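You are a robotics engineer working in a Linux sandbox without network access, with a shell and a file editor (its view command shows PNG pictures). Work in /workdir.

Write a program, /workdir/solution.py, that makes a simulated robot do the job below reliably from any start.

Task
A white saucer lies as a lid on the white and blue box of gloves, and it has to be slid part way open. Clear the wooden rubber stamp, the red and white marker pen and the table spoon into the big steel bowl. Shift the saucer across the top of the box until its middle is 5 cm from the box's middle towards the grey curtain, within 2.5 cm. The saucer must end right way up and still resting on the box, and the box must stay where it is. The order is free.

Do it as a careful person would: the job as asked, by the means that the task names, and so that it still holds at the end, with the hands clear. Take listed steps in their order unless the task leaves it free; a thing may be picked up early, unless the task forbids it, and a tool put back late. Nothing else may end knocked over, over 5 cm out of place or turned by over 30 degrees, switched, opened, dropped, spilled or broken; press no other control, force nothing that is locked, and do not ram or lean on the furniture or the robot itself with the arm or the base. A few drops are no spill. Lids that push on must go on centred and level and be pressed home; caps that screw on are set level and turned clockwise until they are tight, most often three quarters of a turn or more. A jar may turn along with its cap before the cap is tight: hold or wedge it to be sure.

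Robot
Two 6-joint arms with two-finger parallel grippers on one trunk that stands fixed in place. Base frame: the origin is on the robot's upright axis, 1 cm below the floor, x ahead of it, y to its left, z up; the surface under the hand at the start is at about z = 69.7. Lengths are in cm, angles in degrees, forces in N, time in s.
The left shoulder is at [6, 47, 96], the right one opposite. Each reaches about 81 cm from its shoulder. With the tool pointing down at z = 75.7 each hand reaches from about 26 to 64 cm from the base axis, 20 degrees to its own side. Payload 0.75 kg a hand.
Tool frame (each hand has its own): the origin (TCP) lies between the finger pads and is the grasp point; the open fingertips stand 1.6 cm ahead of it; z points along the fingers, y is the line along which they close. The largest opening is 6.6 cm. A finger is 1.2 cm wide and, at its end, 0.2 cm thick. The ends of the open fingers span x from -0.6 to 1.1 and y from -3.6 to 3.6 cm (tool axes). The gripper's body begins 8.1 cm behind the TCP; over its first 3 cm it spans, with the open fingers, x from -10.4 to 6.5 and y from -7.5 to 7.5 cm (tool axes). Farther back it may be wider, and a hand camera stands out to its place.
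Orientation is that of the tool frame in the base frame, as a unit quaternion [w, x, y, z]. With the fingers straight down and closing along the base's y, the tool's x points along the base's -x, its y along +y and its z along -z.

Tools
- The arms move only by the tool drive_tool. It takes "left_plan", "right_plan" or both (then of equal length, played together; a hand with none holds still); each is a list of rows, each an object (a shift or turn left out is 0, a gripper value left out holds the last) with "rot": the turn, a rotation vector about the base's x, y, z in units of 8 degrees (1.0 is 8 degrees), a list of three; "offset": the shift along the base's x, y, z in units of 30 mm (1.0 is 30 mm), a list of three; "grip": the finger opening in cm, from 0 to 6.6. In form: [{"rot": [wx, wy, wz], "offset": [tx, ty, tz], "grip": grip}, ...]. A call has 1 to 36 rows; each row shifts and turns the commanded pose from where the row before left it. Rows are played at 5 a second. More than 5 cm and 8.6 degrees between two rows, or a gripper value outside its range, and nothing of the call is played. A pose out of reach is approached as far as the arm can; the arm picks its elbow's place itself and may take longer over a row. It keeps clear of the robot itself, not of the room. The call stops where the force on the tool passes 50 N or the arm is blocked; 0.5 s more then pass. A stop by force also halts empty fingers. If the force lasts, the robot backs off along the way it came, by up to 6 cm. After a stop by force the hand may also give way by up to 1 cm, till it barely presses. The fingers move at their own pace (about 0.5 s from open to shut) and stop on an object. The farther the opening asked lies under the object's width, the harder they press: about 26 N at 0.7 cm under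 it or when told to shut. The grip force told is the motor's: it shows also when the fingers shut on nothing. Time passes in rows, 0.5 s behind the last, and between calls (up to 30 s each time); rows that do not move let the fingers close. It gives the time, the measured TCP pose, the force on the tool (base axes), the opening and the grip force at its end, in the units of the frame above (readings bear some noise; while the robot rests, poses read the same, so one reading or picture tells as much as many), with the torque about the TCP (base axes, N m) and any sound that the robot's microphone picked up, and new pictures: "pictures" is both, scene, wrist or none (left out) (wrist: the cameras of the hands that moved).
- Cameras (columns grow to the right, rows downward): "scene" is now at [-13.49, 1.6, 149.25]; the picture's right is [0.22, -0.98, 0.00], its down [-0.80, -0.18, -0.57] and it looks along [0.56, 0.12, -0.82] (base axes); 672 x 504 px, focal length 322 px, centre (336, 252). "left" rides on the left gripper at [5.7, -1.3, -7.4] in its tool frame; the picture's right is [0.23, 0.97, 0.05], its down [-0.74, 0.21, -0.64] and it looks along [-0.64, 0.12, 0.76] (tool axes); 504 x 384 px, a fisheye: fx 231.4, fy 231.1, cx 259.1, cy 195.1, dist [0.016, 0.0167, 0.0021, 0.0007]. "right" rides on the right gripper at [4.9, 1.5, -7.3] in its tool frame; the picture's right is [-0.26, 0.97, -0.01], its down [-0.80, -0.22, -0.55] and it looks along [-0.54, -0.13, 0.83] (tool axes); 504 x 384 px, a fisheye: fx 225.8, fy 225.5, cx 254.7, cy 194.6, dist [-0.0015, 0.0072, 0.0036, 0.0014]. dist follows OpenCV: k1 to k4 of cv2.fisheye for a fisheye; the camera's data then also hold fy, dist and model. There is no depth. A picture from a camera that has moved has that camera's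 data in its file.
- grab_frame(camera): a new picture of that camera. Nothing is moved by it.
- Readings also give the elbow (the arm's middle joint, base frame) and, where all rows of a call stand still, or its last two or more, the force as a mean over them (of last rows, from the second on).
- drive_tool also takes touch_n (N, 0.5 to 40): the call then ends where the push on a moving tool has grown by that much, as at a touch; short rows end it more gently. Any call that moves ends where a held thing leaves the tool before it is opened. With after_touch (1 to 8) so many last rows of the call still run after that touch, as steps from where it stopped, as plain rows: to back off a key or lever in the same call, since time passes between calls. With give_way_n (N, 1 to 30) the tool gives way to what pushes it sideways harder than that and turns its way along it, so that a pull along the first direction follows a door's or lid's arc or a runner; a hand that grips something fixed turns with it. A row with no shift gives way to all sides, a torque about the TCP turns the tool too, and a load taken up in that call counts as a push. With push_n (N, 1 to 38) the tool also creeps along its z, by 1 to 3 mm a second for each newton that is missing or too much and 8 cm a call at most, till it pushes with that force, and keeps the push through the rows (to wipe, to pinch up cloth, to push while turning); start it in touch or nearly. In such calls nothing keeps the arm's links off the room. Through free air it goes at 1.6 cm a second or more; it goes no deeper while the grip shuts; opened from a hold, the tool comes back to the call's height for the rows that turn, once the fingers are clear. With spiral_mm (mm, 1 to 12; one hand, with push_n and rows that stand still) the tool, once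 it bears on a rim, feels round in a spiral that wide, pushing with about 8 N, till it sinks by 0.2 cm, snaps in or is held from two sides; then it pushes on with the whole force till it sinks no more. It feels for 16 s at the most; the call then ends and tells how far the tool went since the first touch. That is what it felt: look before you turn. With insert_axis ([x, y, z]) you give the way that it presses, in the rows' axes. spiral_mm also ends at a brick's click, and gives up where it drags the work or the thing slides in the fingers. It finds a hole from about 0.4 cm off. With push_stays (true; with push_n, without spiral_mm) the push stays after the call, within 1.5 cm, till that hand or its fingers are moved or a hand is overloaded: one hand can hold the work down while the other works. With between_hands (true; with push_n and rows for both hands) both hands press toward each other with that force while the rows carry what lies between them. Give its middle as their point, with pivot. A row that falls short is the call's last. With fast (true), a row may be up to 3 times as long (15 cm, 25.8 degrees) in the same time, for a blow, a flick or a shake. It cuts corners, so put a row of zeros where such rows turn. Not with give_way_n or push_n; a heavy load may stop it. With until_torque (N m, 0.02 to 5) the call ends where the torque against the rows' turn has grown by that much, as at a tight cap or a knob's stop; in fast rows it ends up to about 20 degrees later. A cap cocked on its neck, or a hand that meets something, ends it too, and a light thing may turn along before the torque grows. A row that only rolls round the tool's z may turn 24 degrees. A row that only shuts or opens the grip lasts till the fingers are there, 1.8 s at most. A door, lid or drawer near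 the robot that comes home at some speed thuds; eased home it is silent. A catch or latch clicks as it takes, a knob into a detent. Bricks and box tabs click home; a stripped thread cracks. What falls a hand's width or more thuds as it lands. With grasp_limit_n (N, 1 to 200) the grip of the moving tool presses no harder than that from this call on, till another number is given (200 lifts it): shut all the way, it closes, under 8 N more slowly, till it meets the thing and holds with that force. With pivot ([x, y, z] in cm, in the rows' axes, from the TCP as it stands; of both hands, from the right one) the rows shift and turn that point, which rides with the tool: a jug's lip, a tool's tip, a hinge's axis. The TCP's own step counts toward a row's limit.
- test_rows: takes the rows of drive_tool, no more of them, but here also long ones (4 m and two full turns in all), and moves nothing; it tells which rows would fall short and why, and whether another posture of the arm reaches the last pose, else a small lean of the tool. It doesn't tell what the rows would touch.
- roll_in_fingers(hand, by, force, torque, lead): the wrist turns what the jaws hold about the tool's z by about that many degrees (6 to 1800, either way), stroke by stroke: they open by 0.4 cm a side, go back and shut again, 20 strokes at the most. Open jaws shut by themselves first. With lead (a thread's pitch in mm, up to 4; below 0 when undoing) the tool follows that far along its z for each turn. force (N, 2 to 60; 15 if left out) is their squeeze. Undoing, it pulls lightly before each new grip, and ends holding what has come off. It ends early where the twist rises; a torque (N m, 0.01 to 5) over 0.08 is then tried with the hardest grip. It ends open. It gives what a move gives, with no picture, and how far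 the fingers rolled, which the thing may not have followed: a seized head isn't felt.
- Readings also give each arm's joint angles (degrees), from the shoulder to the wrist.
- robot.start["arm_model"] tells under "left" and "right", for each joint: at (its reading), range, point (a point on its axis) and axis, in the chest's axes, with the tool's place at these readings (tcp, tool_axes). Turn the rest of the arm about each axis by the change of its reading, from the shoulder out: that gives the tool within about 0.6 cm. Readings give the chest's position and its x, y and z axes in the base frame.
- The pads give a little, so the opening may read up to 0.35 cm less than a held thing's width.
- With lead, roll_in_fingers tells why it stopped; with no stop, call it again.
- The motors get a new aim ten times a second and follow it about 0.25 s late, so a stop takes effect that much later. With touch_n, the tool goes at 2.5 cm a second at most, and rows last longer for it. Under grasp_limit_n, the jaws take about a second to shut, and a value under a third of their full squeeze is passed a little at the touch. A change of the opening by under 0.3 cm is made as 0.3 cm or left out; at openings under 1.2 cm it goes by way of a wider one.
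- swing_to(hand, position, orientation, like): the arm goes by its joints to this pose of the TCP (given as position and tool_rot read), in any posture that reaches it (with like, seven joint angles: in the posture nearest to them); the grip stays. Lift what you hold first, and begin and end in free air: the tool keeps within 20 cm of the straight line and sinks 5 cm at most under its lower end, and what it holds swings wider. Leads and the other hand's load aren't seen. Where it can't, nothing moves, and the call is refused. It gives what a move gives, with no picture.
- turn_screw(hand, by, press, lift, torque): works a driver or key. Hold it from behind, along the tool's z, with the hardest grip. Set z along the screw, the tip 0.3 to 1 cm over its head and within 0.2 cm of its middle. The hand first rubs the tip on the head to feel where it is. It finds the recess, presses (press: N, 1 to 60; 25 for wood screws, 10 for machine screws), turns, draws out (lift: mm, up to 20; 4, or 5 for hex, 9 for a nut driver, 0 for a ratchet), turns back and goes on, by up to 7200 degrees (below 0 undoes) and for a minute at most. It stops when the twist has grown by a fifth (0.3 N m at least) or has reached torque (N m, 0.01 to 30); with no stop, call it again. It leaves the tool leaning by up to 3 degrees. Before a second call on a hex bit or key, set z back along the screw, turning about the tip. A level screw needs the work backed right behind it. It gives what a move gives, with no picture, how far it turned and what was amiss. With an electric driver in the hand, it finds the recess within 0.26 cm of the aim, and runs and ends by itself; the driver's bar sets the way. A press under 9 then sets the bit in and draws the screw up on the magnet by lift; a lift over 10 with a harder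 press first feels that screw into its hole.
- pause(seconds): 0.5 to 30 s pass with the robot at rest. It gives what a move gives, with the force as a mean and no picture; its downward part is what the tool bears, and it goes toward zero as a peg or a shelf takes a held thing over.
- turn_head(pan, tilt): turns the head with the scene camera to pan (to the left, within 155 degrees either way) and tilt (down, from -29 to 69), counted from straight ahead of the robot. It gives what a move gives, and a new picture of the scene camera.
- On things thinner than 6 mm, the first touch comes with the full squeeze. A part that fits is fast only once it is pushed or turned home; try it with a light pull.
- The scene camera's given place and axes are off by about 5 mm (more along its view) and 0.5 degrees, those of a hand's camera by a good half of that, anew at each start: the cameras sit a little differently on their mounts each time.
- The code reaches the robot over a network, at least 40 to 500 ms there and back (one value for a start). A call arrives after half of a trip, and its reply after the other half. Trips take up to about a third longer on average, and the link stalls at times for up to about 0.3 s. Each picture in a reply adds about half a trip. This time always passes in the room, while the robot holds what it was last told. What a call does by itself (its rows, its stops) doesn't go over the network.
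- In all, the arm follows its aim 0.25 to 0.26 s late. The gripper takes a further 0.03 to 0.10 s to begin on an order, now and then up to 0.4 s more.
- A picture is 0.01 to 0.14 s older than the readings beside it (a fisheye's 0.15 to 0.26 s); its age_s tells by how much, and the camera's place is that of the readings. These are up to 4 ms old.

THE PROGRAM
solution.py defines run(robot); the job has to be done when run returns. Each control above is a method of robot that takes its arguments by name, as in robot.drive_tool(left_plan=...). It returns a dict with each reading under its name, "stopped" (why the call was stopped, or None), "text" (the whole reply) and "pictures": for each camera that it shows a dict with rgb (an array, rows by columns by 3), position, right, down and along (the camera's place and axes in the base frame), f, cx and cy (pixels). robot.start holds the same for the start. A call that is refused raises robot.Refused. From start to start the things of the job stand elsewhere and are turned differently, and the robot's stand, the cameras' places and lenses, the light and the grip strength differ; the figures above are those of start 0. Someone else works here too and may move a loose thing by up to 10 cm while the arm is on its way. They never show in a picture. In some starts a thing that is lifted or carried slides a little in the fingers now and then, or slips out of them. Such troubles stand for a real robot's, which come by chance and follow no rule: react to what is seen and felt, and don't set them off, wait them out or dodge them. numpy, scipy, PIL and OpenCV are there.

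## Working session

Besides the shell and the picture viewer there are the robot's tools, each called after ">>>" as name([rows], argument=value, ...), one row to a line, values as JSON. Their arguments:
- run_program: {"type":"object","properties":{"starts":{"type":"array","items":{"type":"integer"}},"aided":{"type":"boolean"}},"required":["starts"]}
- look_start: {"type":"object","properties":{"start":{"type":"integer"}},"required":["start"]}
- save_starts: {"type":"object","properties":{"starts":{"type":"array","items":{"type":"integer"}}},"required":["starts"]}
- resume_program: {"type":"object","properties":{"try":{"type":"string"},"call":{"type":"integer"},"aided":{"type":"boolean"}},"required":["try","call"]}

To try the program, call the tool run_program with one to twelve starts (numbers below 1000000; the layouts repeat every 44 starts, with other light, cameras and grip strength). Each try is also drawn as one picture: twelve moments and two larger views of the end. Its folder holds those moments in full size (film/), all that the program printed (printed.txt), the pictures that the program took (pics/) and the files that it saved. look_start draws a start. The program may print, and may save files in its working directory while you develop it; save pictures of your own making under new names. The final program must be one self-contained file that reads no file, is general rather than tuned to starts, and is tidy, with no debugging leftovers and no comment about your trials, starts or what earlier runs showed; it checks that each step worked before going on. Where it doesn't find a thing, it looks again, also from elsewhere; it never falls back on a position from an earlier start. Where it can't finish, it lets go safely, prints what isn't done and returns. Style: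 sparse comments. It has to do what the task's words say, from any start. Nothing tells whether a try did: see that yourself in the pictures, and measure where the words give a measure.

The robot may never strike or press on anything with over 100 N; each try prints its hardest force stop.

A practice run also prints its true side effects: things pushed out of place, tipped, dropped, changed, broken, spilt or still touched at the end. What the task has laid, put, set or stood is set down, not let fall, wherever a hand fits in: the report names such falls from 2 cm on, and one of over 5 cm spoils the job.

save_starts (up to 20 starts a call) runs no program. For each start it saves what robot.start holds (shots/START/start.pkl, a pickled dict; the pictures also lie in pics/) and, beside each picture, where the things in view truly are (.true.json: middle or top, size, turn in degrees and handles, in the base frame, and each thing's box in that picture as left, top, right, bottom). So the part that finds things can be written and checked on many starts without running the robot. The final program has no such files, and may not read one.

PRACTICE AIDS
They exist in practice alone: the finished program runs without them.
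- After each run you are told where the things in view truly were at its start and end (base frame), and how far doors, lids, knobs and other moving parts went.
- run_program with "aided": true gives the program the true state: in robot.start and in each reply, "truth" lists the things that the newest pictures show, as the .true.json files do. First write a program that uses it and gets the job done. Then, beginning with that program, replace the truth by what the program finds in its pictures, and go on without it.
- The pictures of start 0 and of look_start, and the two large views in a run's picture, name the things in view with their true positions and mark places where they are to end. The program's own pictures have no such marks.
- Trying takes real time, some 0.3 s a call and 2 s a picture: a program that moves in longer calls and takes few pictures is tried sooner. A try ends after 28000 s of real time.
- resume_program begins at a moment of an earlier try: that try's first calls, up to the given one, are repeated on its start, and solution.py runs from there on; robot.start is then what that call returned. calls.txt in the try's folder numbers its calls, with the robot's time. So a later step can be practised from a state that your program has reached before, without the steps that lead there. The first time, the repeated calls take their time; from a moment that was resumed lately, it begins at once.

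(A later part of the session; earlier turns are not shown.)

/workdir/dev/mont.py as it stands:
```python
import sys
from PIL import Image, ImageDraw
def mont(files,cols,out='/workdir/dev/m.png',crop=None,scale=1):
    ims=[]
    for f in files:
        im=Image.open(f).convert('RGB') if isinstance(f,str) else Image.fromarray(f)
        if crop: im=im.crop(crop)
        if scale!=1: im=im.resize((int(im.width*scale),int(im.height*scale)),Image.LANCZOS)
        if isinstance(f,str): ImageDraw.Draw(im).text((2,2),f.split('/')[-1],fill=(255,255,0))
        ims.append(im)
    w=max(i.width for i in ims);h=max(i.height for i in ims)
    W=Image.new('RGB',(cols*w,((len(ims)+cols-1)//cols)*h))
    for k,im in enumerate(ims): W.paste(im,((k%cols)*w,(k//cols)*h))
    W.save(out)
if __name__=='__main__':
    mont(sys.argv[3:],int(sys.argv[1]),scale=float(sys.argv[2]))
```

```bash
cd /workdir/dev; python3 ev.py '028_*' | cut -c1-2600; cat tl.py pic.py
```

```text
== 028_start47 TRUE 1.02 69.1 | 26 plan stamp r  | 55 plan stamp l  | 90 plan marker r | 102 *saucer [0.0,0.0,0.4] t9 | 107 *saucer [-0.3,-0.2,-0.4] t0 | 124 *marker [0.6,0.5,-0.2] t54 | 128 plan marker l | 156 *bowl [-0.6,0.2,0.0] t0 | 158 *marker [1.2,-0.4,-1.2] t16 | 163 plan spoon r  | 183 *box [0.5,0.1,0.0] t0 | 200 *spoon [0.1,-0.1,-0.1] t0 | 205 plan spoon l  | 229 *spoon [0.1,2.6,-4.3] t0 | 229 STOP stopped in row 4 (left hand): the held thing left the tool; the commanded pose is now the measu | 229 PRINT spoon: it is not in the fingers | 233 plan spoon l  | 273 *bowl [-0.7,0.6,0.0] t0 | 274 *spoon [0.9,-0.3,-0.5] t21 | 275 *stamp [0.7,-2.0,0.0] t0 | 275 *marker [0.6,-2.3,-0.4] t20 | 275 *spoon [3.0,-1.9,-1.0] t26 | 279 way [5.39 -0.02] | 309 way [0.19 0.05] | 309 way [0.19 0.05] | 309 way [0.19 0.05] | 309 PRINT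 Done.
== 028_start52 TRUE 1.09 74.4 | 22 plan stamp l  | 53 plan marker l | 70 *box [0.4,0.0,0.0] t0 | 83 *marker [-0.6,-0.1,-1.8] t37 | 88 plan spoon l  | 139 way [5.19 -0.29] | 166 way [-0.48 -0.62] | 166 way [-0.48 -0.62] | 166 way [-0.48 -0.62] | 166 PRINT Done.
== 028_start57 TRUE 1.02 69.3 | 25 plan stamp r  | 54 plan stamp l  | 88 plan marker r | 129 plan marker l | 159 *marker [4.6,2.6,-2.9] t2 | 164 plan spoon r  | 205 plan spoon l  | 241 *bowl [-0.4,-0.7,0.0] t0 | 243 *spoon [0.5,0.0,-0.8] t32 | 248 way [4.83 -0.75] | 276 way [-0.11 -0.02] | 276 way [-0.11 -0.02] | 276 way [-0.11 -0.02] | 276 PRINT Done.
== 028_start70 TRUE 1.09 74.3 | 24 plan stamp r  | 48 *stamp [-0.2,-0.1,-0.2] t0 | 53 plan stamp l  | 84 plan marker r | 119 plan marker l | 149 *marker [0.6,0.3,-2.7] t21 | 154 plan spoon l  | 195 *stamp [0.7,-0.3,0.1] t4 | 200 *spoon [-0.1,0.6,-1.3] t25 | 205 way [5.32 -0.82] | 232 way [1.06 -1.15] | 236 *spoon [0.2,0.2,0.6] t32 | 237 *stamp [-0.1,1.5,1.3] t22 | 237 *marker [0.0,2.5,1.4] t26 | 237 *spoon [-0.3,1.3,1.8] t48 | 237 *bowl [-0.2,1.0,1.4] t22 | 238 *stamp [-0.1,0.4,0.4] t29 | 238 *marker [-0.1,0.6,0.5] t31 | 238 *spoon [-0.1,0.2,0.7] t55 | 238 *bowl [-0.1,0.2,0.4] t29 | 240 *box [0.8,-0.7,0.0] t0 | 241 *stamp [-0.1,2.9,-1.7] t0 | 241 *marker [-0.2,1.6,-1.9] t22 | 241 *spoon [-0.3,3.2,-3.1] t27 | 241 *box [0.2,-0.4,0.0] t0 | 241 *bowl [0.0,3.6,-1.8] t0 | 246 way [0.19 -0.09] | 246 way [0.19 -0.09] | 246 way [0.19 -0.09] | 246 PRINT Done.
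== 028_start109 TRUE 1.05 72.4 | 25 plan stamp l  | 59 plan marker r | 98 PRINT marker: the table was not felt where it should be | 117 *saucer [0.1,0.0,0.3] t7 | 118 *saucer [0.2,0.0,0.3] t14 | 119 *saucer [0.2,0.0,0.2] t20 | 119 PRINT marker: the table was not felt where it should be | 120 *saucer [-0.5,0.2,-0.8] t0 | 140 PRINT marker: the table was not felt where it should be | 163 *marker [0.0,0.4,-1.3] t36 | 164 *spoon [-4.5,-3.5,-1.0] t44 | 164 *saucer [-1.4,-2.1,1.0] t24 | 165 *saucer [0.3,0.6,-1.0] t0 | 168 plan marker l | 198 *marker [4.3,-2.8,-3.5] t18 | 219 plan spoon l  | 222 PRINT spoon: it is no longer there | 241 plan spoon l  | 244 PRINT spoon: it is no longer there | 258 plan spoon l  | 260 PRINT spoon: it is no longer there | 279 plan spoon l  | 282 PRINT spoon: it is no longer there | 301 plan spoon l  | 304 PRINT spoon: it is no longer there | 323 plan spoon l  | 326 PRINT spoon: it is no longer there | 345 PRINT spoon: it is nowhere to be seen | 345 PRINT saucer: loose things on the box are in its way | 364 plan spoon l  | 367 PRINT spoon: it is no longer there | 386 PRINT spoon: it is nowhere to be seen | 405 PRINT spoon: it is nowhere to be seen | 424 PRINT spoon: it is nowhere to be seen | 443 PRINT spoon: it is nowhere to be seen | 463 plan spoon l  | 466 PRINT spoon: it is no longer there | 485 plan spoon l  | 488 PRINT spoon: it is no longer there | 488 PRINT saucer: loose things on the box are in its way | 508 plan spoon l  | 511 PRINT spoon: it is no longer there | 530 plan spoon l  | 533 PRINT spoon: it is no longer there | 552 PRINT spoon: it is nowhere to be seen | 566 plan spoon l  | 568 PRINT spoon: it is no longer there | 582 plan spoon l  | 584 PRINT spoon: it is no longer there | 599 plan spoon l  | 601 PRINT spoon: it is no longer there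 | 620 plan spoon l  | 623 PRINT spoon: it is no longer there | 623 PRINT saucer: loose things on the box are in its way | 626 PRINT Not done: the spoon is not in the bowl; the saucer is not in its place.
== 028_start110 TRUE 1.11 76.9 | 23 plan stamp r  | 50 *bowl [-0.8,0.1,0.5] t6 | 53 *bowl [-1.0,-0.2,0.5] t14 | 54 *stamp [7.6,-2.9,-4.3] t88 | 54 *bowl [1.3,0.3,-0.9] t2 | 60 plan marker r | 91 *marker [4.0,3.1,-5.1] t29 | 98 plan spoon r  | 136 *stamp [-0.7,0.4,-0.1] t89 | 139 *spoon [3.9,0.8,-4.2] t106 | 145 way [3.44 -4.26] | 173 way [-0.16 0.28] | 173 way [-0.16 0.28] | 173 way [-0.16 0.28] | 173 PRINT Done.
== 028_start153 TRUE 0.97 66.7 | 23 plan stamp l  | 49 *bowl [-0.1,0.3,0.5] t8 | 52 *bowl [0.1,0.5,0.3] t15 | 55 *bowl [-0.5,1.5,0.7] t28 | 56 *stamp [0.1,0.1,-0.1] t23 | 56 *bowl [0.1,-0.9,-0.8] t12 | 57 *stamp [-1.7,1.3,-0.9] t0 | 57 *bowl [-1.6,2.4,-0.7] t0 | 62 plan marker l | 62 PRINT marker: no hand has room to take it | 62 plan spoon l  | 108 *stamp [1.1,-0.3,0.0] t0 | 108 *spoon [3.8,-0.4,-3.5] t35 | 113 PRINT saucer: loose things on the box are in its way | 113 plan marker r | 133 *marker [-8.4,4.1,-3.7] t36 | 133 STOP stopped in row 8 (right hand): the held thing left the tool; the commanded pose is now the meas | 133 PRINT marker: it is not in the fingers | 137 plan marker l | 153 *marker [0.5,-0.7,-0.1] t36 | 155 *marker [0.5,-0.7,0.0] t36 | 156 *marker [-0.6,0.8,0.1] t36 | 158 STOP stopped in row 6 (left hand): the held thing left the tool; the commanded pose is now the measu | 158 PRINT marker: it is not in the fingers | 162 plan marker r | 177 *saucer [0.0,0.0,0.4] t10 | 178 *saucer [0.1,0.0,0.3] t17 | 180 *marker [-1.7,-1.4,-1.0] t39 | 181 *marker [-2.0,-1.2,-2.0] t65 | 184 *marker [-11.4,2.7,-9.5] t60 | 184 STOP stopped in row 7 (right hand): the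 held thing left the tool; the commanded pose is now the meas | 184 PRINT marker: it is not in the fingers | 185 *marker [-5.5,8.7,-62.1] t145 | 185 SOUND heard: thud | 202 PRINT marker: it is nowhere to be seen | 219 PRINT marker: it is nowhere to be seen | 236 PRINT marker: it is nowhere to be seen | 253 PRINT marker: it is nowhere to be seen | 256 way [2.51 -3.29] | 284 way [-0.43 0.24] | 298 PRINT marker: it is nowhere to be seen | 315 PRINT marker: it is nowhere to be seen | 332 PRINT marker: it is nowhere to be seen | 349 PRINT marker: it is nowhere to be seen | 366 PRINT marker: it is nowhere to be seen | 383 PRINT marker: it is nowhere to be seen | 400 PRINT marker: it is nowhere to be seen | 403 way [-0.43 0.24] | 403 PRINT Not done: the marker is not in the bowl.
== 028_start154 TRUE 1.11 76.9 | 25 plan stamp r  | 42 *bowl [-0.7,0.2,0.4] t6 | 47 *bowl [-0.7,0.2,0.4] t11 | 50 *bowl [-0.6,0.1,0.3] t16 | 52 *stamp [6.2,0.5,-4.0] t87 | 52 *bowl [1.5,-0.4,-0.9] t2 | 59 plan marker r | 80 *marker [-1.2,-2.5,-4.9] t19 | 80 STOP stopped in row 4 (right hand): the held thing left the tool; the commanded pose is now the meas | 80 PRINT marker: it is not in the fingers | 86 plan marker r | 106 *marker [-0.5,-0.7,0.3] t37 | 106 PRINT marker: it is not in the fingers | 107 STOP stopped in row 1 (right hand): the held thing left the tool; the commanded pose is now the meas | 107 PRINT marker: the arm was stopped | 113 plan marker r | 148 *marker [5.4,-3.9,-4.1] t120 | 148 *bowl [-0.7,0.2,0.2] t5 | 149 *stamp [-3.5,1.2,-0.2] t89 | 149 *marker [-3.1,1.1,-0.3] t125 | 149 *bowl [-2.9,1.0,-0.4] t0 | 155 plan spoon r  | 202 *spoon [-0.6,0.7,-1.0] t19 | 203 *spoon [-1.6,1.3,-1.0] t17 | 207 way [3.06 -3.82] | 235 way [-0.12 0.02] | 235 way [-0.12 0.02] | 235 way [-0.12 0.02] | 235 PRINT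 Done.
import pickle,sys,numpy as np
NM={'box of nitrile gloves':'box','marker pen':'marker','spoon':'spoon','rubber stamp':'stamp','saucer':'saucer','steel mixing bowl':'bowl'}
def timeline(path,lo=0,hi=10**9,moves=False,skip=('update','search','moved')):
    L=pickle.load(open(path+'/log.pkl','rb'));n=0;last={}
    for name,k,r in L:
        if name=='note':
            if lo<=n<=hi and r[0] not in skip: print(n,' '.join(r)[:200])
            continue
        if name!='start': n+=1
        if moves and name=='drive_tool' and lo<=n<=hi:
            s='left' if 'left_plan' in k else 'right';rows=k[s+'_plan']
            d=3*np.sum([x.get('offset',[0,0,0]) for x in rows],0)
            print(n,'  mv',s[0],len(rows),np.round(d,1),'->',r[s+'_position'],'F',r[s+'_contact_force'],'o',r[s+'_opening'],'T' if r['stopped'] else '')
        for t in r.get('truth',[]):
            if t['name'] in NM and 'centre' in t:
                v=np.r_[t['centre'],t['yaw']/10,t['tilt']/10];nm=NM[t['name']]
                if nm not in last or np.abs(v-last[nm]).max()>0.35:
                    if lo<=n<=hi: print(n,'      TRUE',nm,t['centre'],'yaw',t['yaw'],'tilt',t['tilt'],t['foot_top_z'])
                    last[nm]=v
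if __name__=='__main__':
    a=sys.argv
    import glob
    timeline(glob.glob('/workdir/runs/'+a[1])[0],int(a[2]) if len(a)>2 else 0,int(a[3]) if len(a)>3 else 10**9,len(a)>4,('update','search') if len(a)>4 else ('update','search','moved'))
# pic.py run cols scale call...
import sys,glob,pickle
from mont import mont
run,cols,sc,*ns=sys.argv[1:];L=pickle.load(open(glob.glob('/workdir/runs/'+run)[0]+'/log.pkl','rb'));n=0;ims=[]
for name,k,r in L:
    if name=='note':continue
    if name!='start':n+=1
    if str(n) in ns: ims+=[p['rgb'] for p in r['pictures'].values()]
mont(ims,int(cols),scale=float(sc))
```

```bash
cd /workdir/dev; python3 tl.py 028_start70 203 246 | cut -c1-170; echo; python3 tl.py 028_start109 55 168 | grep -v ' step ' | cut -c1-190
```

```text
205 way [ 5.32 -0.82]
205 push plan right [72.58 -7.5  -0.19] 0.03 [ 5.32 -0.82]
208 saucer near <saucer 46.3,-5.4 z81.3 y0 s0.54 m0.60>
211 step 0.34 5.50
212 step 0.31 5.40
213 step 0.31 4.90
214 step 0.38 5.40
215 step 0.32 5.60
216 step 0.33 6.00
217 step 0.05 8.60
218 step 0.00 10.40
219 eased 0.00 -2.00
224       TRUE saucer [49.0, -6.1, 82.1] yaw -2.0 tilt 0 [81.2, 83.0]
225       TRUE saucer [49.8, -6.0, 82.1] yaw 0.0 tilt 0 [81.2, 83.0]
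226       TRUE saucer [50.7, -5.9, 82.1] yaw 1.0 tilt 0 [81.2, 83.0]
227       TRUE saucer [51.6, -5.9, 82.1] yaw 2.0 tilt 0 [81.2, 83.0]
232 way [ 1.06 -1.15]
232 push plan right [-38.26   8.04 -10.76] 11.63 [ 1.06 -1.15]
234       TRUE stamp [50.1, 15.6, 79.0] yaw -41.0 tilt 4 [74.8, 83.3]
234       TRUE marker [45.6, 15.9, 77.3] yaw 69.0 tilt 21 [75.0, 79.5]
234       TRUE spoon [47.5, 18.8, 79.8] yaw -82.0 tilt 30 [74.0, 85.7]
234       TRUE bowl [47.8, 16.1, 81.1] yaw -22.0 tilt 4 [73.4, 88.8]
235 saucer near <saucer 50.8,-5.1 z81.3 y0 s0.74 m0.85>
236       TRUE stamp [50.4, 15.3, 79.2] yaw -45.0 tilt 6 [74.8, 83.5]
236       TRUE marker [45.9, 15.9, 77.4] yaw 65.0 tilt 21 [75.4, 79.4]
236       TRUE spoon [47.9, 18.6, 80.0] yaw -85.0 tilt 32 [73.9, 86.2]
236       TRUE bowl [48.0, 15.9, 81.2] yaw -26.0 tilt 6 [73.0, 89.5]
237       TRUE stamp [50.1, 16.8, 80.1] yaw -43.0 tilt 22 [75.1, 85.1]
237       TRUE marker [45.7, 18.0, 78.4] yaw 64.0 tilt 26 [76.1, 80.8]
237       TRUE spoon [47.6, 19.9, 81.8] yaw -83.0 tilt 48 [73.7, 89.9]
237       TRUE bowl [47.7, 16.9, 82.2] yaw -25.0 tilt 22 [69.8, 94.7]
238       TRUE stamp [50.0, 17.2, 80.5] yaw -41.0 tilt 29 [75.4, 85.7]
238       TRUE marker [45.6, 18.6, 78.9] yaw 64.0 tilt 31 [75.8, 82.0]
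238       TRUE spoon [47.5, 20.1, 82.5] yaw -81.0 tilt 55 [73.8, 91.3]
238       TRUE bowl [47.6, 17.1, 82.6] yaw -24.0 tilt 29 [68.7, 96.5]
240       TRUE stamp [49.8, 17.6, 80.4] yaw -37.0 tilt 27 [75.3, 85.5]
240       TRUE marker [45.3, 18.5, 78.8] yaw 69.0 tilt 30 [75.9, 81.7]
240       TRUE spoon [47.1, 20.3, 82.4] yaw -77.0 tilt 53 [73.8, 91.0]
240       TRUE saucer [52.4, -6.5, 82.1] yaw 2.0 tilt 0 [81.1, 83.0]
240       TRUE box [48.6, -7.0, 77.7] yaw -6.0 tilt 0 [74.3, 81.2]
240       TRUE bowl [47.4, 17.3, 82.5] yaw -20.0 tilt 27 [68.9, 96.1]
241       TRUE stamp [49.9, 20.1, 78.8] yaw -40.0 tilt 0 [74.7, 82.9]
241       TRUE marker [45.4, 20.2, 77.0] yaw 69.0 tilt 22 [74.3, 79.6]
241       TRUE spoon [47.2, 23.3, 79.4] yaw -82.0 tilt 27 [74.0, 84.7]
241       TRUE saucer [52.6, -6.9, 82.1] yaw 3.0 tilt 0 [81.1, 83.0]
241       TRUE box [48.8, -7.4, 77.7] yaw -6.0 tilt 0 [74.3, 81.2]
241       TRUE bowl [47.6, 20.7, 80.8] yaw -22.0 tilt 0 [74.2, 87.4]
246 way [ 0.19 -0.09]
246 way [ 0.19 -0.09]
246 way [ 0.19 -0.09]
246 PRINT Done.

59 grasps l [[53.7, 8.7], [inf, inf], [53.8, 8.5], [54.6, 7.1], [inf, inf], [inf, inf], [inf, inf]]
59 grasps r [[1.6, 16.7]]
59 plan marker r [  4.3 -72.6   2.1  -0.8   0. ] 12.14
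59 approach [ 0.02 -0.01  0.01]
61 far <marker 43.1,-13.4 z79.1 y42 s0.78 m0.97>
63 near <marker 43.2,-13.0 z79.1 y43 s0.77 m0.96> [ 46.57 -10.33  82.65] 3.65
76 eased -0.04 3.10
76 down -0.22 [-0.01 -0.03 -0.22] [46.53 -9.9  79.15 43.    2.07  0.8 ]
77 grip 1.91 32.80 [ 0.17 -0.19 -0.24]
77 lift [-0.02 -0.  ]
78       TRUE marker [42.9, -13.2, 84.6] yaw 43.0 tilt 1 [83.6, 85.6]
78 lifted 1.91
78 relay [ 25.75 -12.01  76.9   85.53   1.12 -22.57] 16.86 2.79
79       TRUE marker [25.5, -16.2, 81.4] yaw 84.0 tilt 25 [77.8, 85.1]
80       TRUE marker [25.5, -16.4, 77.9] yaw 84.0 tilt 24 [74.2, 81.5]
81       TRUE marker [25.5, -16.5, 77.5] yaw 84.0 tilt 24 [73.8, 81.1]
82       TRUE marker [25.6, -16.4, 77.1] yaw 84.0 tilt 25 [73.5, 80.8]
84       TRUE marker [25.6, -16.4, 76.5] yaw 84.0 tilt 25 [72.9, 80.2]
85       TRUE marker [25.6, -16.4, 76.1] yaw 84.0 tilt 24 [72.5, 79.8]
88       TRUE marker [25.7, -16.4, 75.6] yaw 84.0 tilt 22 [72.3, 79.0]
90       TRUE marker [25.6, -16.7, 75.1] yaw 85.0 tilt 17 [72.3, 78.0]
93       TRUE marker [25.7, -16.6, 74.6] yaw 84.0 tilt 15 [72.2, 77.0]
96       TRUE marker [25.8, -16.7, 74.1] yaw 84.0 tilt 15 [72.2, 76.0]
98       TRUE marker [25.8, -16.7, 73.7] yaw 84.0 tilt 16 [72.2, 75.3]
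98 PRINT marker: the table was not felt where it should be
99       TRUE marker [25.5, -18.8, 92.6] yaw 85.0 tilt 17 [90.9, 94.3]
99 relay [ 50.31   0.85  78.25 103.35  -4.21 -31.83] 27.84 2.63
100       TRUE marker [51.4, -4.1, 82.8] yaw 103.0 tilt 32 [80.3, 85.3]
101       TRUE marker [51.3, -4.2, 80.4] yaw 103.0 tilt 33 [77.8, 83.1]
103       TRUE marker [51.4, -4.2, 79.8] yaw 103.0 tilt 34 [77.1, 82.4]
104       TRUE marker [51.3, -4.2, 79.3] yaw 103.0 tilt 33 [76.6, 81.9]
105       TRUE marker [51.3, -4.3, 78.9] yaw 103.0 tilt 33 [76.2, 81.5]
107       TRUE marker [51.5, -4.1, 78.4] yaw 103.0 tilt 34 [75.7, 81.1]
109       TRUE marker [51.6, -4.1, 77.8] yaw 103.0 tilt 34 [75.2, 80.5]
111       TRUE marker [51.6, -4.1, 77.1] yaw 103.0 tilt 34 [74.5, 79.8]
113       TRUE marker [51.6, -4.2, 76.5] yaw 103.0 tilt 34 [73.8, 79.1]
115       TRUE marker [51.6, -4.2, 75.6] yaw 103.0 tilt 34 [72.9, 78.3]
117       TRUE marker [51.8, -4.1, 75.1] yaw 103.0 tilt 36 [72.3, 78.0]
117       TRUE saucer [37.2, -7.0, 80.2] yaw -46.0 tilt 7 [78.2, 82.2]
118       TRUE saucer [37.4, -7.0, 80.5] yaw -46.0 tilt 14 [77.4, 83.5]
119       TRUE marker [51.8, -4.2, 74.7] yaw 102.0 tilt 38 [72.0, 77.4]
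119       TRUE saucer [37.6, -7.0, 80.7] yaw -46.0 tilt 20 [76.7, 84.8]
119 PRINT marker: the table was not felt where it should be
120       TRUE marker [50.9, -7.1, 91.5] yaw 103.0 tilt 37 [88.8, 94.1]
120       TRUE saucer [37.1, -6.8, 79.9] yaw -50.0 tilt 0 [79.0, 80.8]
120 relay [ 31.   -16.45  77.47  71.84  -5.65 -25.11] 41.53 2.86
121       TRUE marker [29.8, -21.0, 83.7] yaw 73.0 tilt 21 [81.9, 85.5]
122       TRUE marker [30.0, -21.4, 80.1] yaw 73.0 tilt 20 [78.4, 81.9]
123       TRUE marker [29.9, -21.4, 79.7] yaw 72.0 tilt 20 [78.0, 81.4]
125       TRUE marker [29.9, -21.4, 79.0] yaw 72.0 tilt 20 [77.3, 80.7]
126       TRUE marker [29.9, -21.3, 78.6] yaw 72.0 tilt 20 [76.9, 80.3]
128       TRUE marker [30.0, -21.3, 77.9] yaw 72.0 tilt 20 [76.2, 79.7]
130       TRUE marker [29.9, -21.4, 77.2] yaw 72.0 tilt 20 [75.5, 79.0]
132       TRUE marker [29.8, -21.4, 76.5] yaw 73.0 tilt 20 [74.8, 78.3]
134       TRUE marker [29.8, -21.5, 75.8] yaw 73.0 tilt 20 [74.2, 77.5]
136       TRUE marker [30.0, -21.3, 75.3] yaw 73.0 tilt 20 [73.6, 77.0]
137       TRUE marker [30.0, -21.3, 74.9] yaw 73.0 tilt 21 [73.3, 76.6]
139       TRUE marker [30.0, -21.3, 74.3] yaw 73.0 tilt 21 [72.6, 76.0]
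140       TRUE marker [30.0, -21.3, 73.9] yaw 73.0 tilt 21 [72.3, 75.6]
140 PRINT marker: the table was not felt where it should be
141       TRUE marker [29.1, -23.4, 92.6] yaw 73.0 tilt 20 [90.8, 94.5]
141 relay [ 43.95   9.31  78.23  87.99 -11.47 -29.51] 40.50 1.90
142       TRUE marker [43.7, 4.2, 83.0] yaw 88.0 tilt 33 [80.8, 85.2]
143       TRUE marker [43.7, 4.2, 80.6] yaw 89.0 tilt 33 [78.3, 82.9]
145       TRUE marker [43.7, 4.1, 80.0] yaw 89.0 tilt 33 [77.6, 82.3]
146       TRUE marker [43.6, 4.0, 79.3] yaw 89.0 tilt 33 [77.0, 81.5]
148       TRUE marker [43.7, 4.0, 78.7] yaw 89.0 tilt 33 [76.4, 81.0]
149       TRUE marker [43.7, 4.0, 78.3] yaw 89.0 tilt 33 [76.0, 80.6]
151       TRUE marker [43.8, 4.0, 77.5] yaw 89.0 tilt 34 [75.1, 79.9]
152       TRUE marker [43.8, 4.1, 77.1] yaw 89.0 tilt 35 [74.7, 79.6]
154       TRUE marker [43.9, 4.1, 76.6] yaw 88.0 tilt 36 [74.1, 79.2]
155       TRUE marker [43.9, 4.1, 76.2] yaw 89.0 tilt 36 [73.6, 78.8]
156       TRUE marker [43.9, 4.0, 75.8] yaw 89.0 tilt 37 [73.2, 78.5]
158       TRUE marker [44.0, 4.1, 75.1] yaw 88.0 tilt 38 [72.3, 78.0]
160       TRUE marker [44.0, 4.1, 74.7] yaw 88.0 tilt 40 [72.0, 77.5]
162       TRUE spoon [30.4, -0.5, 79.8] yaw -141.0 tilt 5 [78.6, 80.9]
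162 eased -0.19 -2.60
163       TRUE marker [44.0, 4.2, 73.4] yaw 86.0 tilt 36 [72.0, 74.7]
164       TRUE spoon [26.2, -4.3, 78.8] yaw -136.0 tilt 44 [71.5, 86.0]
164       TRUE saucer [35.7, -8.9, 80.9] yaw -48.0 tilt 24 [76.7, 85.1]
165       TRUE saucer [36.0, -8.3, 79.9] yaw -50.0 tilt 0 [79.0, 80.8]
168 grasps l [[3.8, 8.5], [6.7, 9.4], [4.3, 9.6], [4.7, 10.2], [7.1, 12.5], [10.4, 16.8], [15.2, 20.6]]
168 grasps r [[41.3, inf]]
168 plan marker l [   0.4 -114.2   -4.1   -6.9  -10.7] 3.82
168 approach [ 0.02 -0.01  0.01]
```

```bash
cd /workdir/dev; python3 tl.py 028_start153 33 60 | cut -c1-170; echo; python3 tl.py 028_start110 33 56 | grep -v ' step ' | cut -c1-170;  python3 tl.py 028_start153 130 186 | grep -v ' step ' | cut -c1-170; python3 pic.py 028_start153 3 0.8 37 38 39 40 41 42 137 139 141 164 166
```

```text
37 grip 2.65 24.00 [-0.09  0.   -0.1 ]
37 lift [-0.02 -0.  ]
38       TRUE stamp [40.9, -11.3, 81.8] yaw -46.0 tilt 3 [78.1, 85.5]
38 lifted 2.62
38 bowl plan [0.13 4.48] [ 66.23  13.97  73.37 177.8  -35.04  19.69] 26.29 1.54
39       TRUE stamp [61.6, 12.8, 86.0] yaw -28.0 tilt 2 [82.3, 89.7]
39       TRUE bowl [64.5, 9.5, 72.5] yaw -163.0 tilt 0 [66.7, 78.2]
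40 bowl far <bowl 63.9,10.4 z66.8 y0 s0.62 m0.69>
41       TRUE stamp [64.2, 14.5, 77.6] yaw -28.0 tilt 2 [73.9, 81.3]
42 bowl near <bowl floor 64.5,10.3 z66.8 y0 s0.54 m0.52>
43       TRUE stamp [63.6, 14.9, 75.4] yaw -27.0 tilt 1 [71.7, 79.0]
44 step 0.31 7.40
45       TRUE stamp [63.6, 14.7, 74.8] yaw -28.0 tilt 2 [71.1, 78.4]
45 step 0.32 6.30
46       TRUE stamp [63.6, 14.8, 74.3] yaw -28.0 tilt 2 [70.6, 78.0]
46       TRUE bowl [64.2, 9.9, 72.8] yaw -162.0 tilt 4 [65.9, 79.6]
46 step 0.47 7.20
47 step 0.33 7.20
48 step -0.14 10.30
49       TRUE stamp [63.7, 14.8, 73.5] yaw -28.0 tilt 2 [69.8, 77.2]
49       TRUE bowl [64.4, 9.8, 73.0] yaw -162.0 tilt 8 [65.3, 80.6]
49 step 0.63 10.00
50 step 0.10 9.20
51       TRUE stamp [63.7, 14.7, 73.0] yaw -28.0 tilt 2 [69.3, 76.6]
51       TRUE bowl [64.5, 10.0, 73.2] yaw -162.0 tilt 12 [64.9, 81.5]
51 step 0.43 6.60
52 step 0.28 7.10
53       TRUE stamp [63.7, 14.6, 72.6] yaw -28.0 tilt 2 [68.9, 76.3]
53 step 0.06 9.20
54       TRUE stamp [63.7, 14.6, 72.2] yaw -28.0 tilt 2 [68.5, 75.9]
54       TRUE bowl [64.3, 10.9, 73.7] yaw -162.0 tilt 20 [64.2, 83.2]
54 step 0.43 8.60
55       TRUE stamp [63.6, 14.6, 71.7] yaw -28.0 tilt 2 [68.0, 75.4]
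55       TRUE bowl [64.0, 11.8, 74.0] yaw -162.0 tilt 28 [63.4, 84.7]
55 step 0.52 9.40
56       TRUE stamp [63.7, 14.7, 71.6] yaw -31.0 tilt 23 [67.2, 76.0]
56       TRUE bowl [64.1, 10.9, 73.2] yaw -162.0 tilt 12 [65.1, 81.3]
57       TRUE stamp [62.0, 16.0, 70.7] yaw 10.0 tilt 0 [67.1, 74.3]
57       TRUE bowl [62.5, 13.3, 72.5] yaw -154.0 tilt 0 [66.7, 78.2]

33 near <stamp 51.0,-78.6 z84.8 y-44 s0.90 m0.75> [ 51.36 -78.    94.18] 4.80
38 grip 2.82 25.30 [-0.09  0.01 -0.54]
38 lift [-0.02 -0.  ]
39       TRUE stamp [51.0, -78.9, 94.2] yaw -51.0 tilt 2 [90.0, 98.4]
39 lifted 2.79
39 bowl plan [-5.28  1.59] [ 69.66 -61.44  84.29 144.29 -17.14  14.34] 21.66 0.00
40       TRUE stamp [73.8, -62.2, 99.8] yaw 32.0 tilt 26 [94.5, 105.0]
41 bowl far <bowl 75.3,-63.6 z77.1 y0 s0.70 m0.83>
42       TRUE stamp [69.5, -61.5, 89.4] yaw 28.0 tilt 6 [85.0, 93.9]
43 bowl near <bowl floor 75.2,-63.7 z77.1 y0 s0.48 m0.52>
44       TRUE stamp [69.4, -61.9, 85.8] yaw 27.0 tilt 4 [81.5, 90.2]
45       TRUE stamp [69.3, -61.9, 85.4] yaw 27.0 tilt 4 [81.0, 89.7]
47       TRUE stamp [69.4, -61.9, 85.0] yaw 27.0 tilt 4 [80.7, 89.4]
50       TRUE stamp [69.5, -61.9, 84.3] yaw 27.0 tilt 4 [79.9, 88.6]
50       TRUE bowl [74.8, -62.8, 84.0] yaw -44.0 tilt 6 [75.3, 92.7]
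52       TRUE stamp [69.4, -62.0, 83.7] yaw 27.0 tilt 4 [79.4, 88.1]
52       TRUE bowl [74.2, -63.0, 84.3] yaw -45.0 tilt 11 [74.1, 94.5]
53       TRUE bowl [73.8, -63.0, 84.5] yaw -45.0 tilt 14 [73.3, 95.6]
54       TRUE stamp [77.1, -64.9, 79.1] yaw 63.0 tilt 88 [77.3, 81.0]
54       TRUE bowl [75.1, -62.7, 83.6] yaw -41.0 tilt 2 [76.5, 90.7]
130 eased -0.02 -3.20
130 down -0.18 [ 0.22  0.12 -0.18] [ 43.82 -19.52  73.04  44.    -1.5   -7.59]
131       TRUE marker [46.9, -16.5, 73.6] yaw 47.0 tilt 6 [72.7, 74.6]
131 grip 1.43 24.10 [ 0.22  0.12 -0.16]
131 lift [0.03 0.01]
132       TRUE marker [46.7, -16.6, 78.7] yaw 47.0 tilt 6 [77.8, 79.7]
132 lifted 1.43
133       TRUE marker [38.3, -12.5, 75.0] yaw 29.0 tilt 36 [73.0, 77.1]
133 STOP stopped in row 8 (right hand): the held thing left the tool; the commanded pose is now the measured one
133 PRINT marker: it is not in the fingers
137 grasps l [[49.4, 11.4], [inf, inf], [inf, inf], [inf, inf], [inf, inf], [inf, inf], [inf, inf]]
137 grasps r [[0.0, inf]]
137 plan marker l [   2.1 -171.2   -3.3  -30.     0. ] 49.39
137 approach [ 0.02 -0.01  0.01]
139 far <marker 37.5,-12.6 z74.1 y32 s0.75 m0.75>
141 near <marker 38.0,-12.1 z74.1 y29 s0.81 m0.81> [37.98 -9.28 79.43] 5.25
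152       TRUE saucer [41.6, -11.4, 73.5] yaw -45.0 tilt 0 [72.7, 74.4]
153       TRUE marker [38.8, -13.2, 74.9] yaw 29.0 tilt 36 [72.9, 77.0]
153       TRUE saucer [41.8, -11.8, 73.5] yaw -45.0 tilt 0 [72.7, 74.4]
154       TRUE marker [39.0, -13.6, 74.9] yaw 29.0 tilt 36 [72.9, 77.0]
154       TRUE saucer [42.0, -12.2, 73.5] yaw -45.0 tilt 0 [72.7, 74.4]
155       TRUE saucer [42.2, -12.6, 73.5] yaw -45.0 tilt 0 [72.7, 74.4]
156       TRUE marker [38.7, -13.1, 75.0] yaw 29.0 tilt 36 [72.9, 77.0]
156       TRUE saucer [41.6, -11.7, 73.6] yaw -46.0 tilt 0 [72.8, 74.4]
156 eased -0.03 2.60
156 down -0.60 [ 0.27 -0.67 -0.6 ] [  39.78  -11.1    74.87 -151.    -11.69   27.82]
157       TRUE marker [38.5, -12.5, 74.9] yaw 31.0 tilt 10 [73.2, 76.7]
157 grip 1.52 23.90 [ 0.25 -0.49 -0.64]
157 lift [-0.02 -0.  ]
158       TRUE marker [38.9, -12.8, 75.0] yaw 38.0 tilt 35 [73.0, 77.0]
158 STOP stopped in row 6 (left hand): the held thing left the tool; the commanded pose is now the measured one
158 PRINT marker: it is not in the fingers
162 grasps l [[41.2, 9.7], [46.8, 9.3], [41.4, 9.7], [42.0, 9.4], [48.9, 8.6], [inf, inf], [inf, inf]]
162 grasps r [[0.0, 6.3]]
162 plan marker r [ -0.  -48.9  -0.2   0.1   0. ] 10.37
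162 approach [ 0.02 -0.01  0.01]
164 far <marker 39.2,-13.4 z74.1 y37 s0.92 m0.92>
166 near <marker 38.9,-13.2 z74.1 y37 s0.86 m0.86> [ 39.22 -13.58  77.78] 3.60
177       TRUE saucer [41.6, -11.7, 74.0] yaw -47.0 tilt 10 [71.9, 76.1]
178       TRUE saucer [41.7, -11.7, 74.3] yaw -48.0 tilt 17 [71.4, 77.1]
179       TRUE marker [38.2, -13.1, 74.4] yaw 38.0 tilt 40 [71.8, 77.0]
179       TRUE saucer [41.9, -11.4, 74.4] yaw -48.0 tilt 21 [71.0, 77.8]
180       TRUE marker [36.8, -13.9, 73.9] yaw 40.0 tilt 39 [71.5, 76.3]
181       TRUE marker [34.8, -15.1, 71.9] yaw 34.0 tilt 65 [66.4, 77.4]
181 eased -0.03 -0.20
181 down -0.86 [ 0.35  0.42 -0.86] [ 38.91 -13.2   74.12  37.    -0.21  -0.09]
182       TRUE marker [34.5, -15.4, 71.9] yaw 26.0 tilt 73 [66.4, 77.3]
182       TRUE saucer [42.1, -11.4, 74.3] yaw -49.0 tilt 17 [71.4, 77.2]
182 grip 0.75 24.00 [ 0.35  0.41 -0.85]
182 lift [-0.02 -0.  ]
183       TRUE marker [34.2, -15.7, 76.9] yaw 27.0 tilt 73 [71.5, 82.3]
183       TRUE saucer [42.3, -11.2, 73.6] yaw -47.0 tilt 0 [72.8, 74.5]
183 lifted 0.75
184       TRUE marker [22.8, -13.0, 67.4] yaw 99.0 tilt 60 [66.1, 68.6]
184 STOP stopped in row 7 (right hand): the held thing left the tool; the commanded pose is now the measured one
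184 PRINT marker: it is not in the fingers
185       TRUE marker [17.3, -4.3, 5.3] yaw -102.0 tilt 145 [4.0, 6.6]
185 SOUND heard: thud
```

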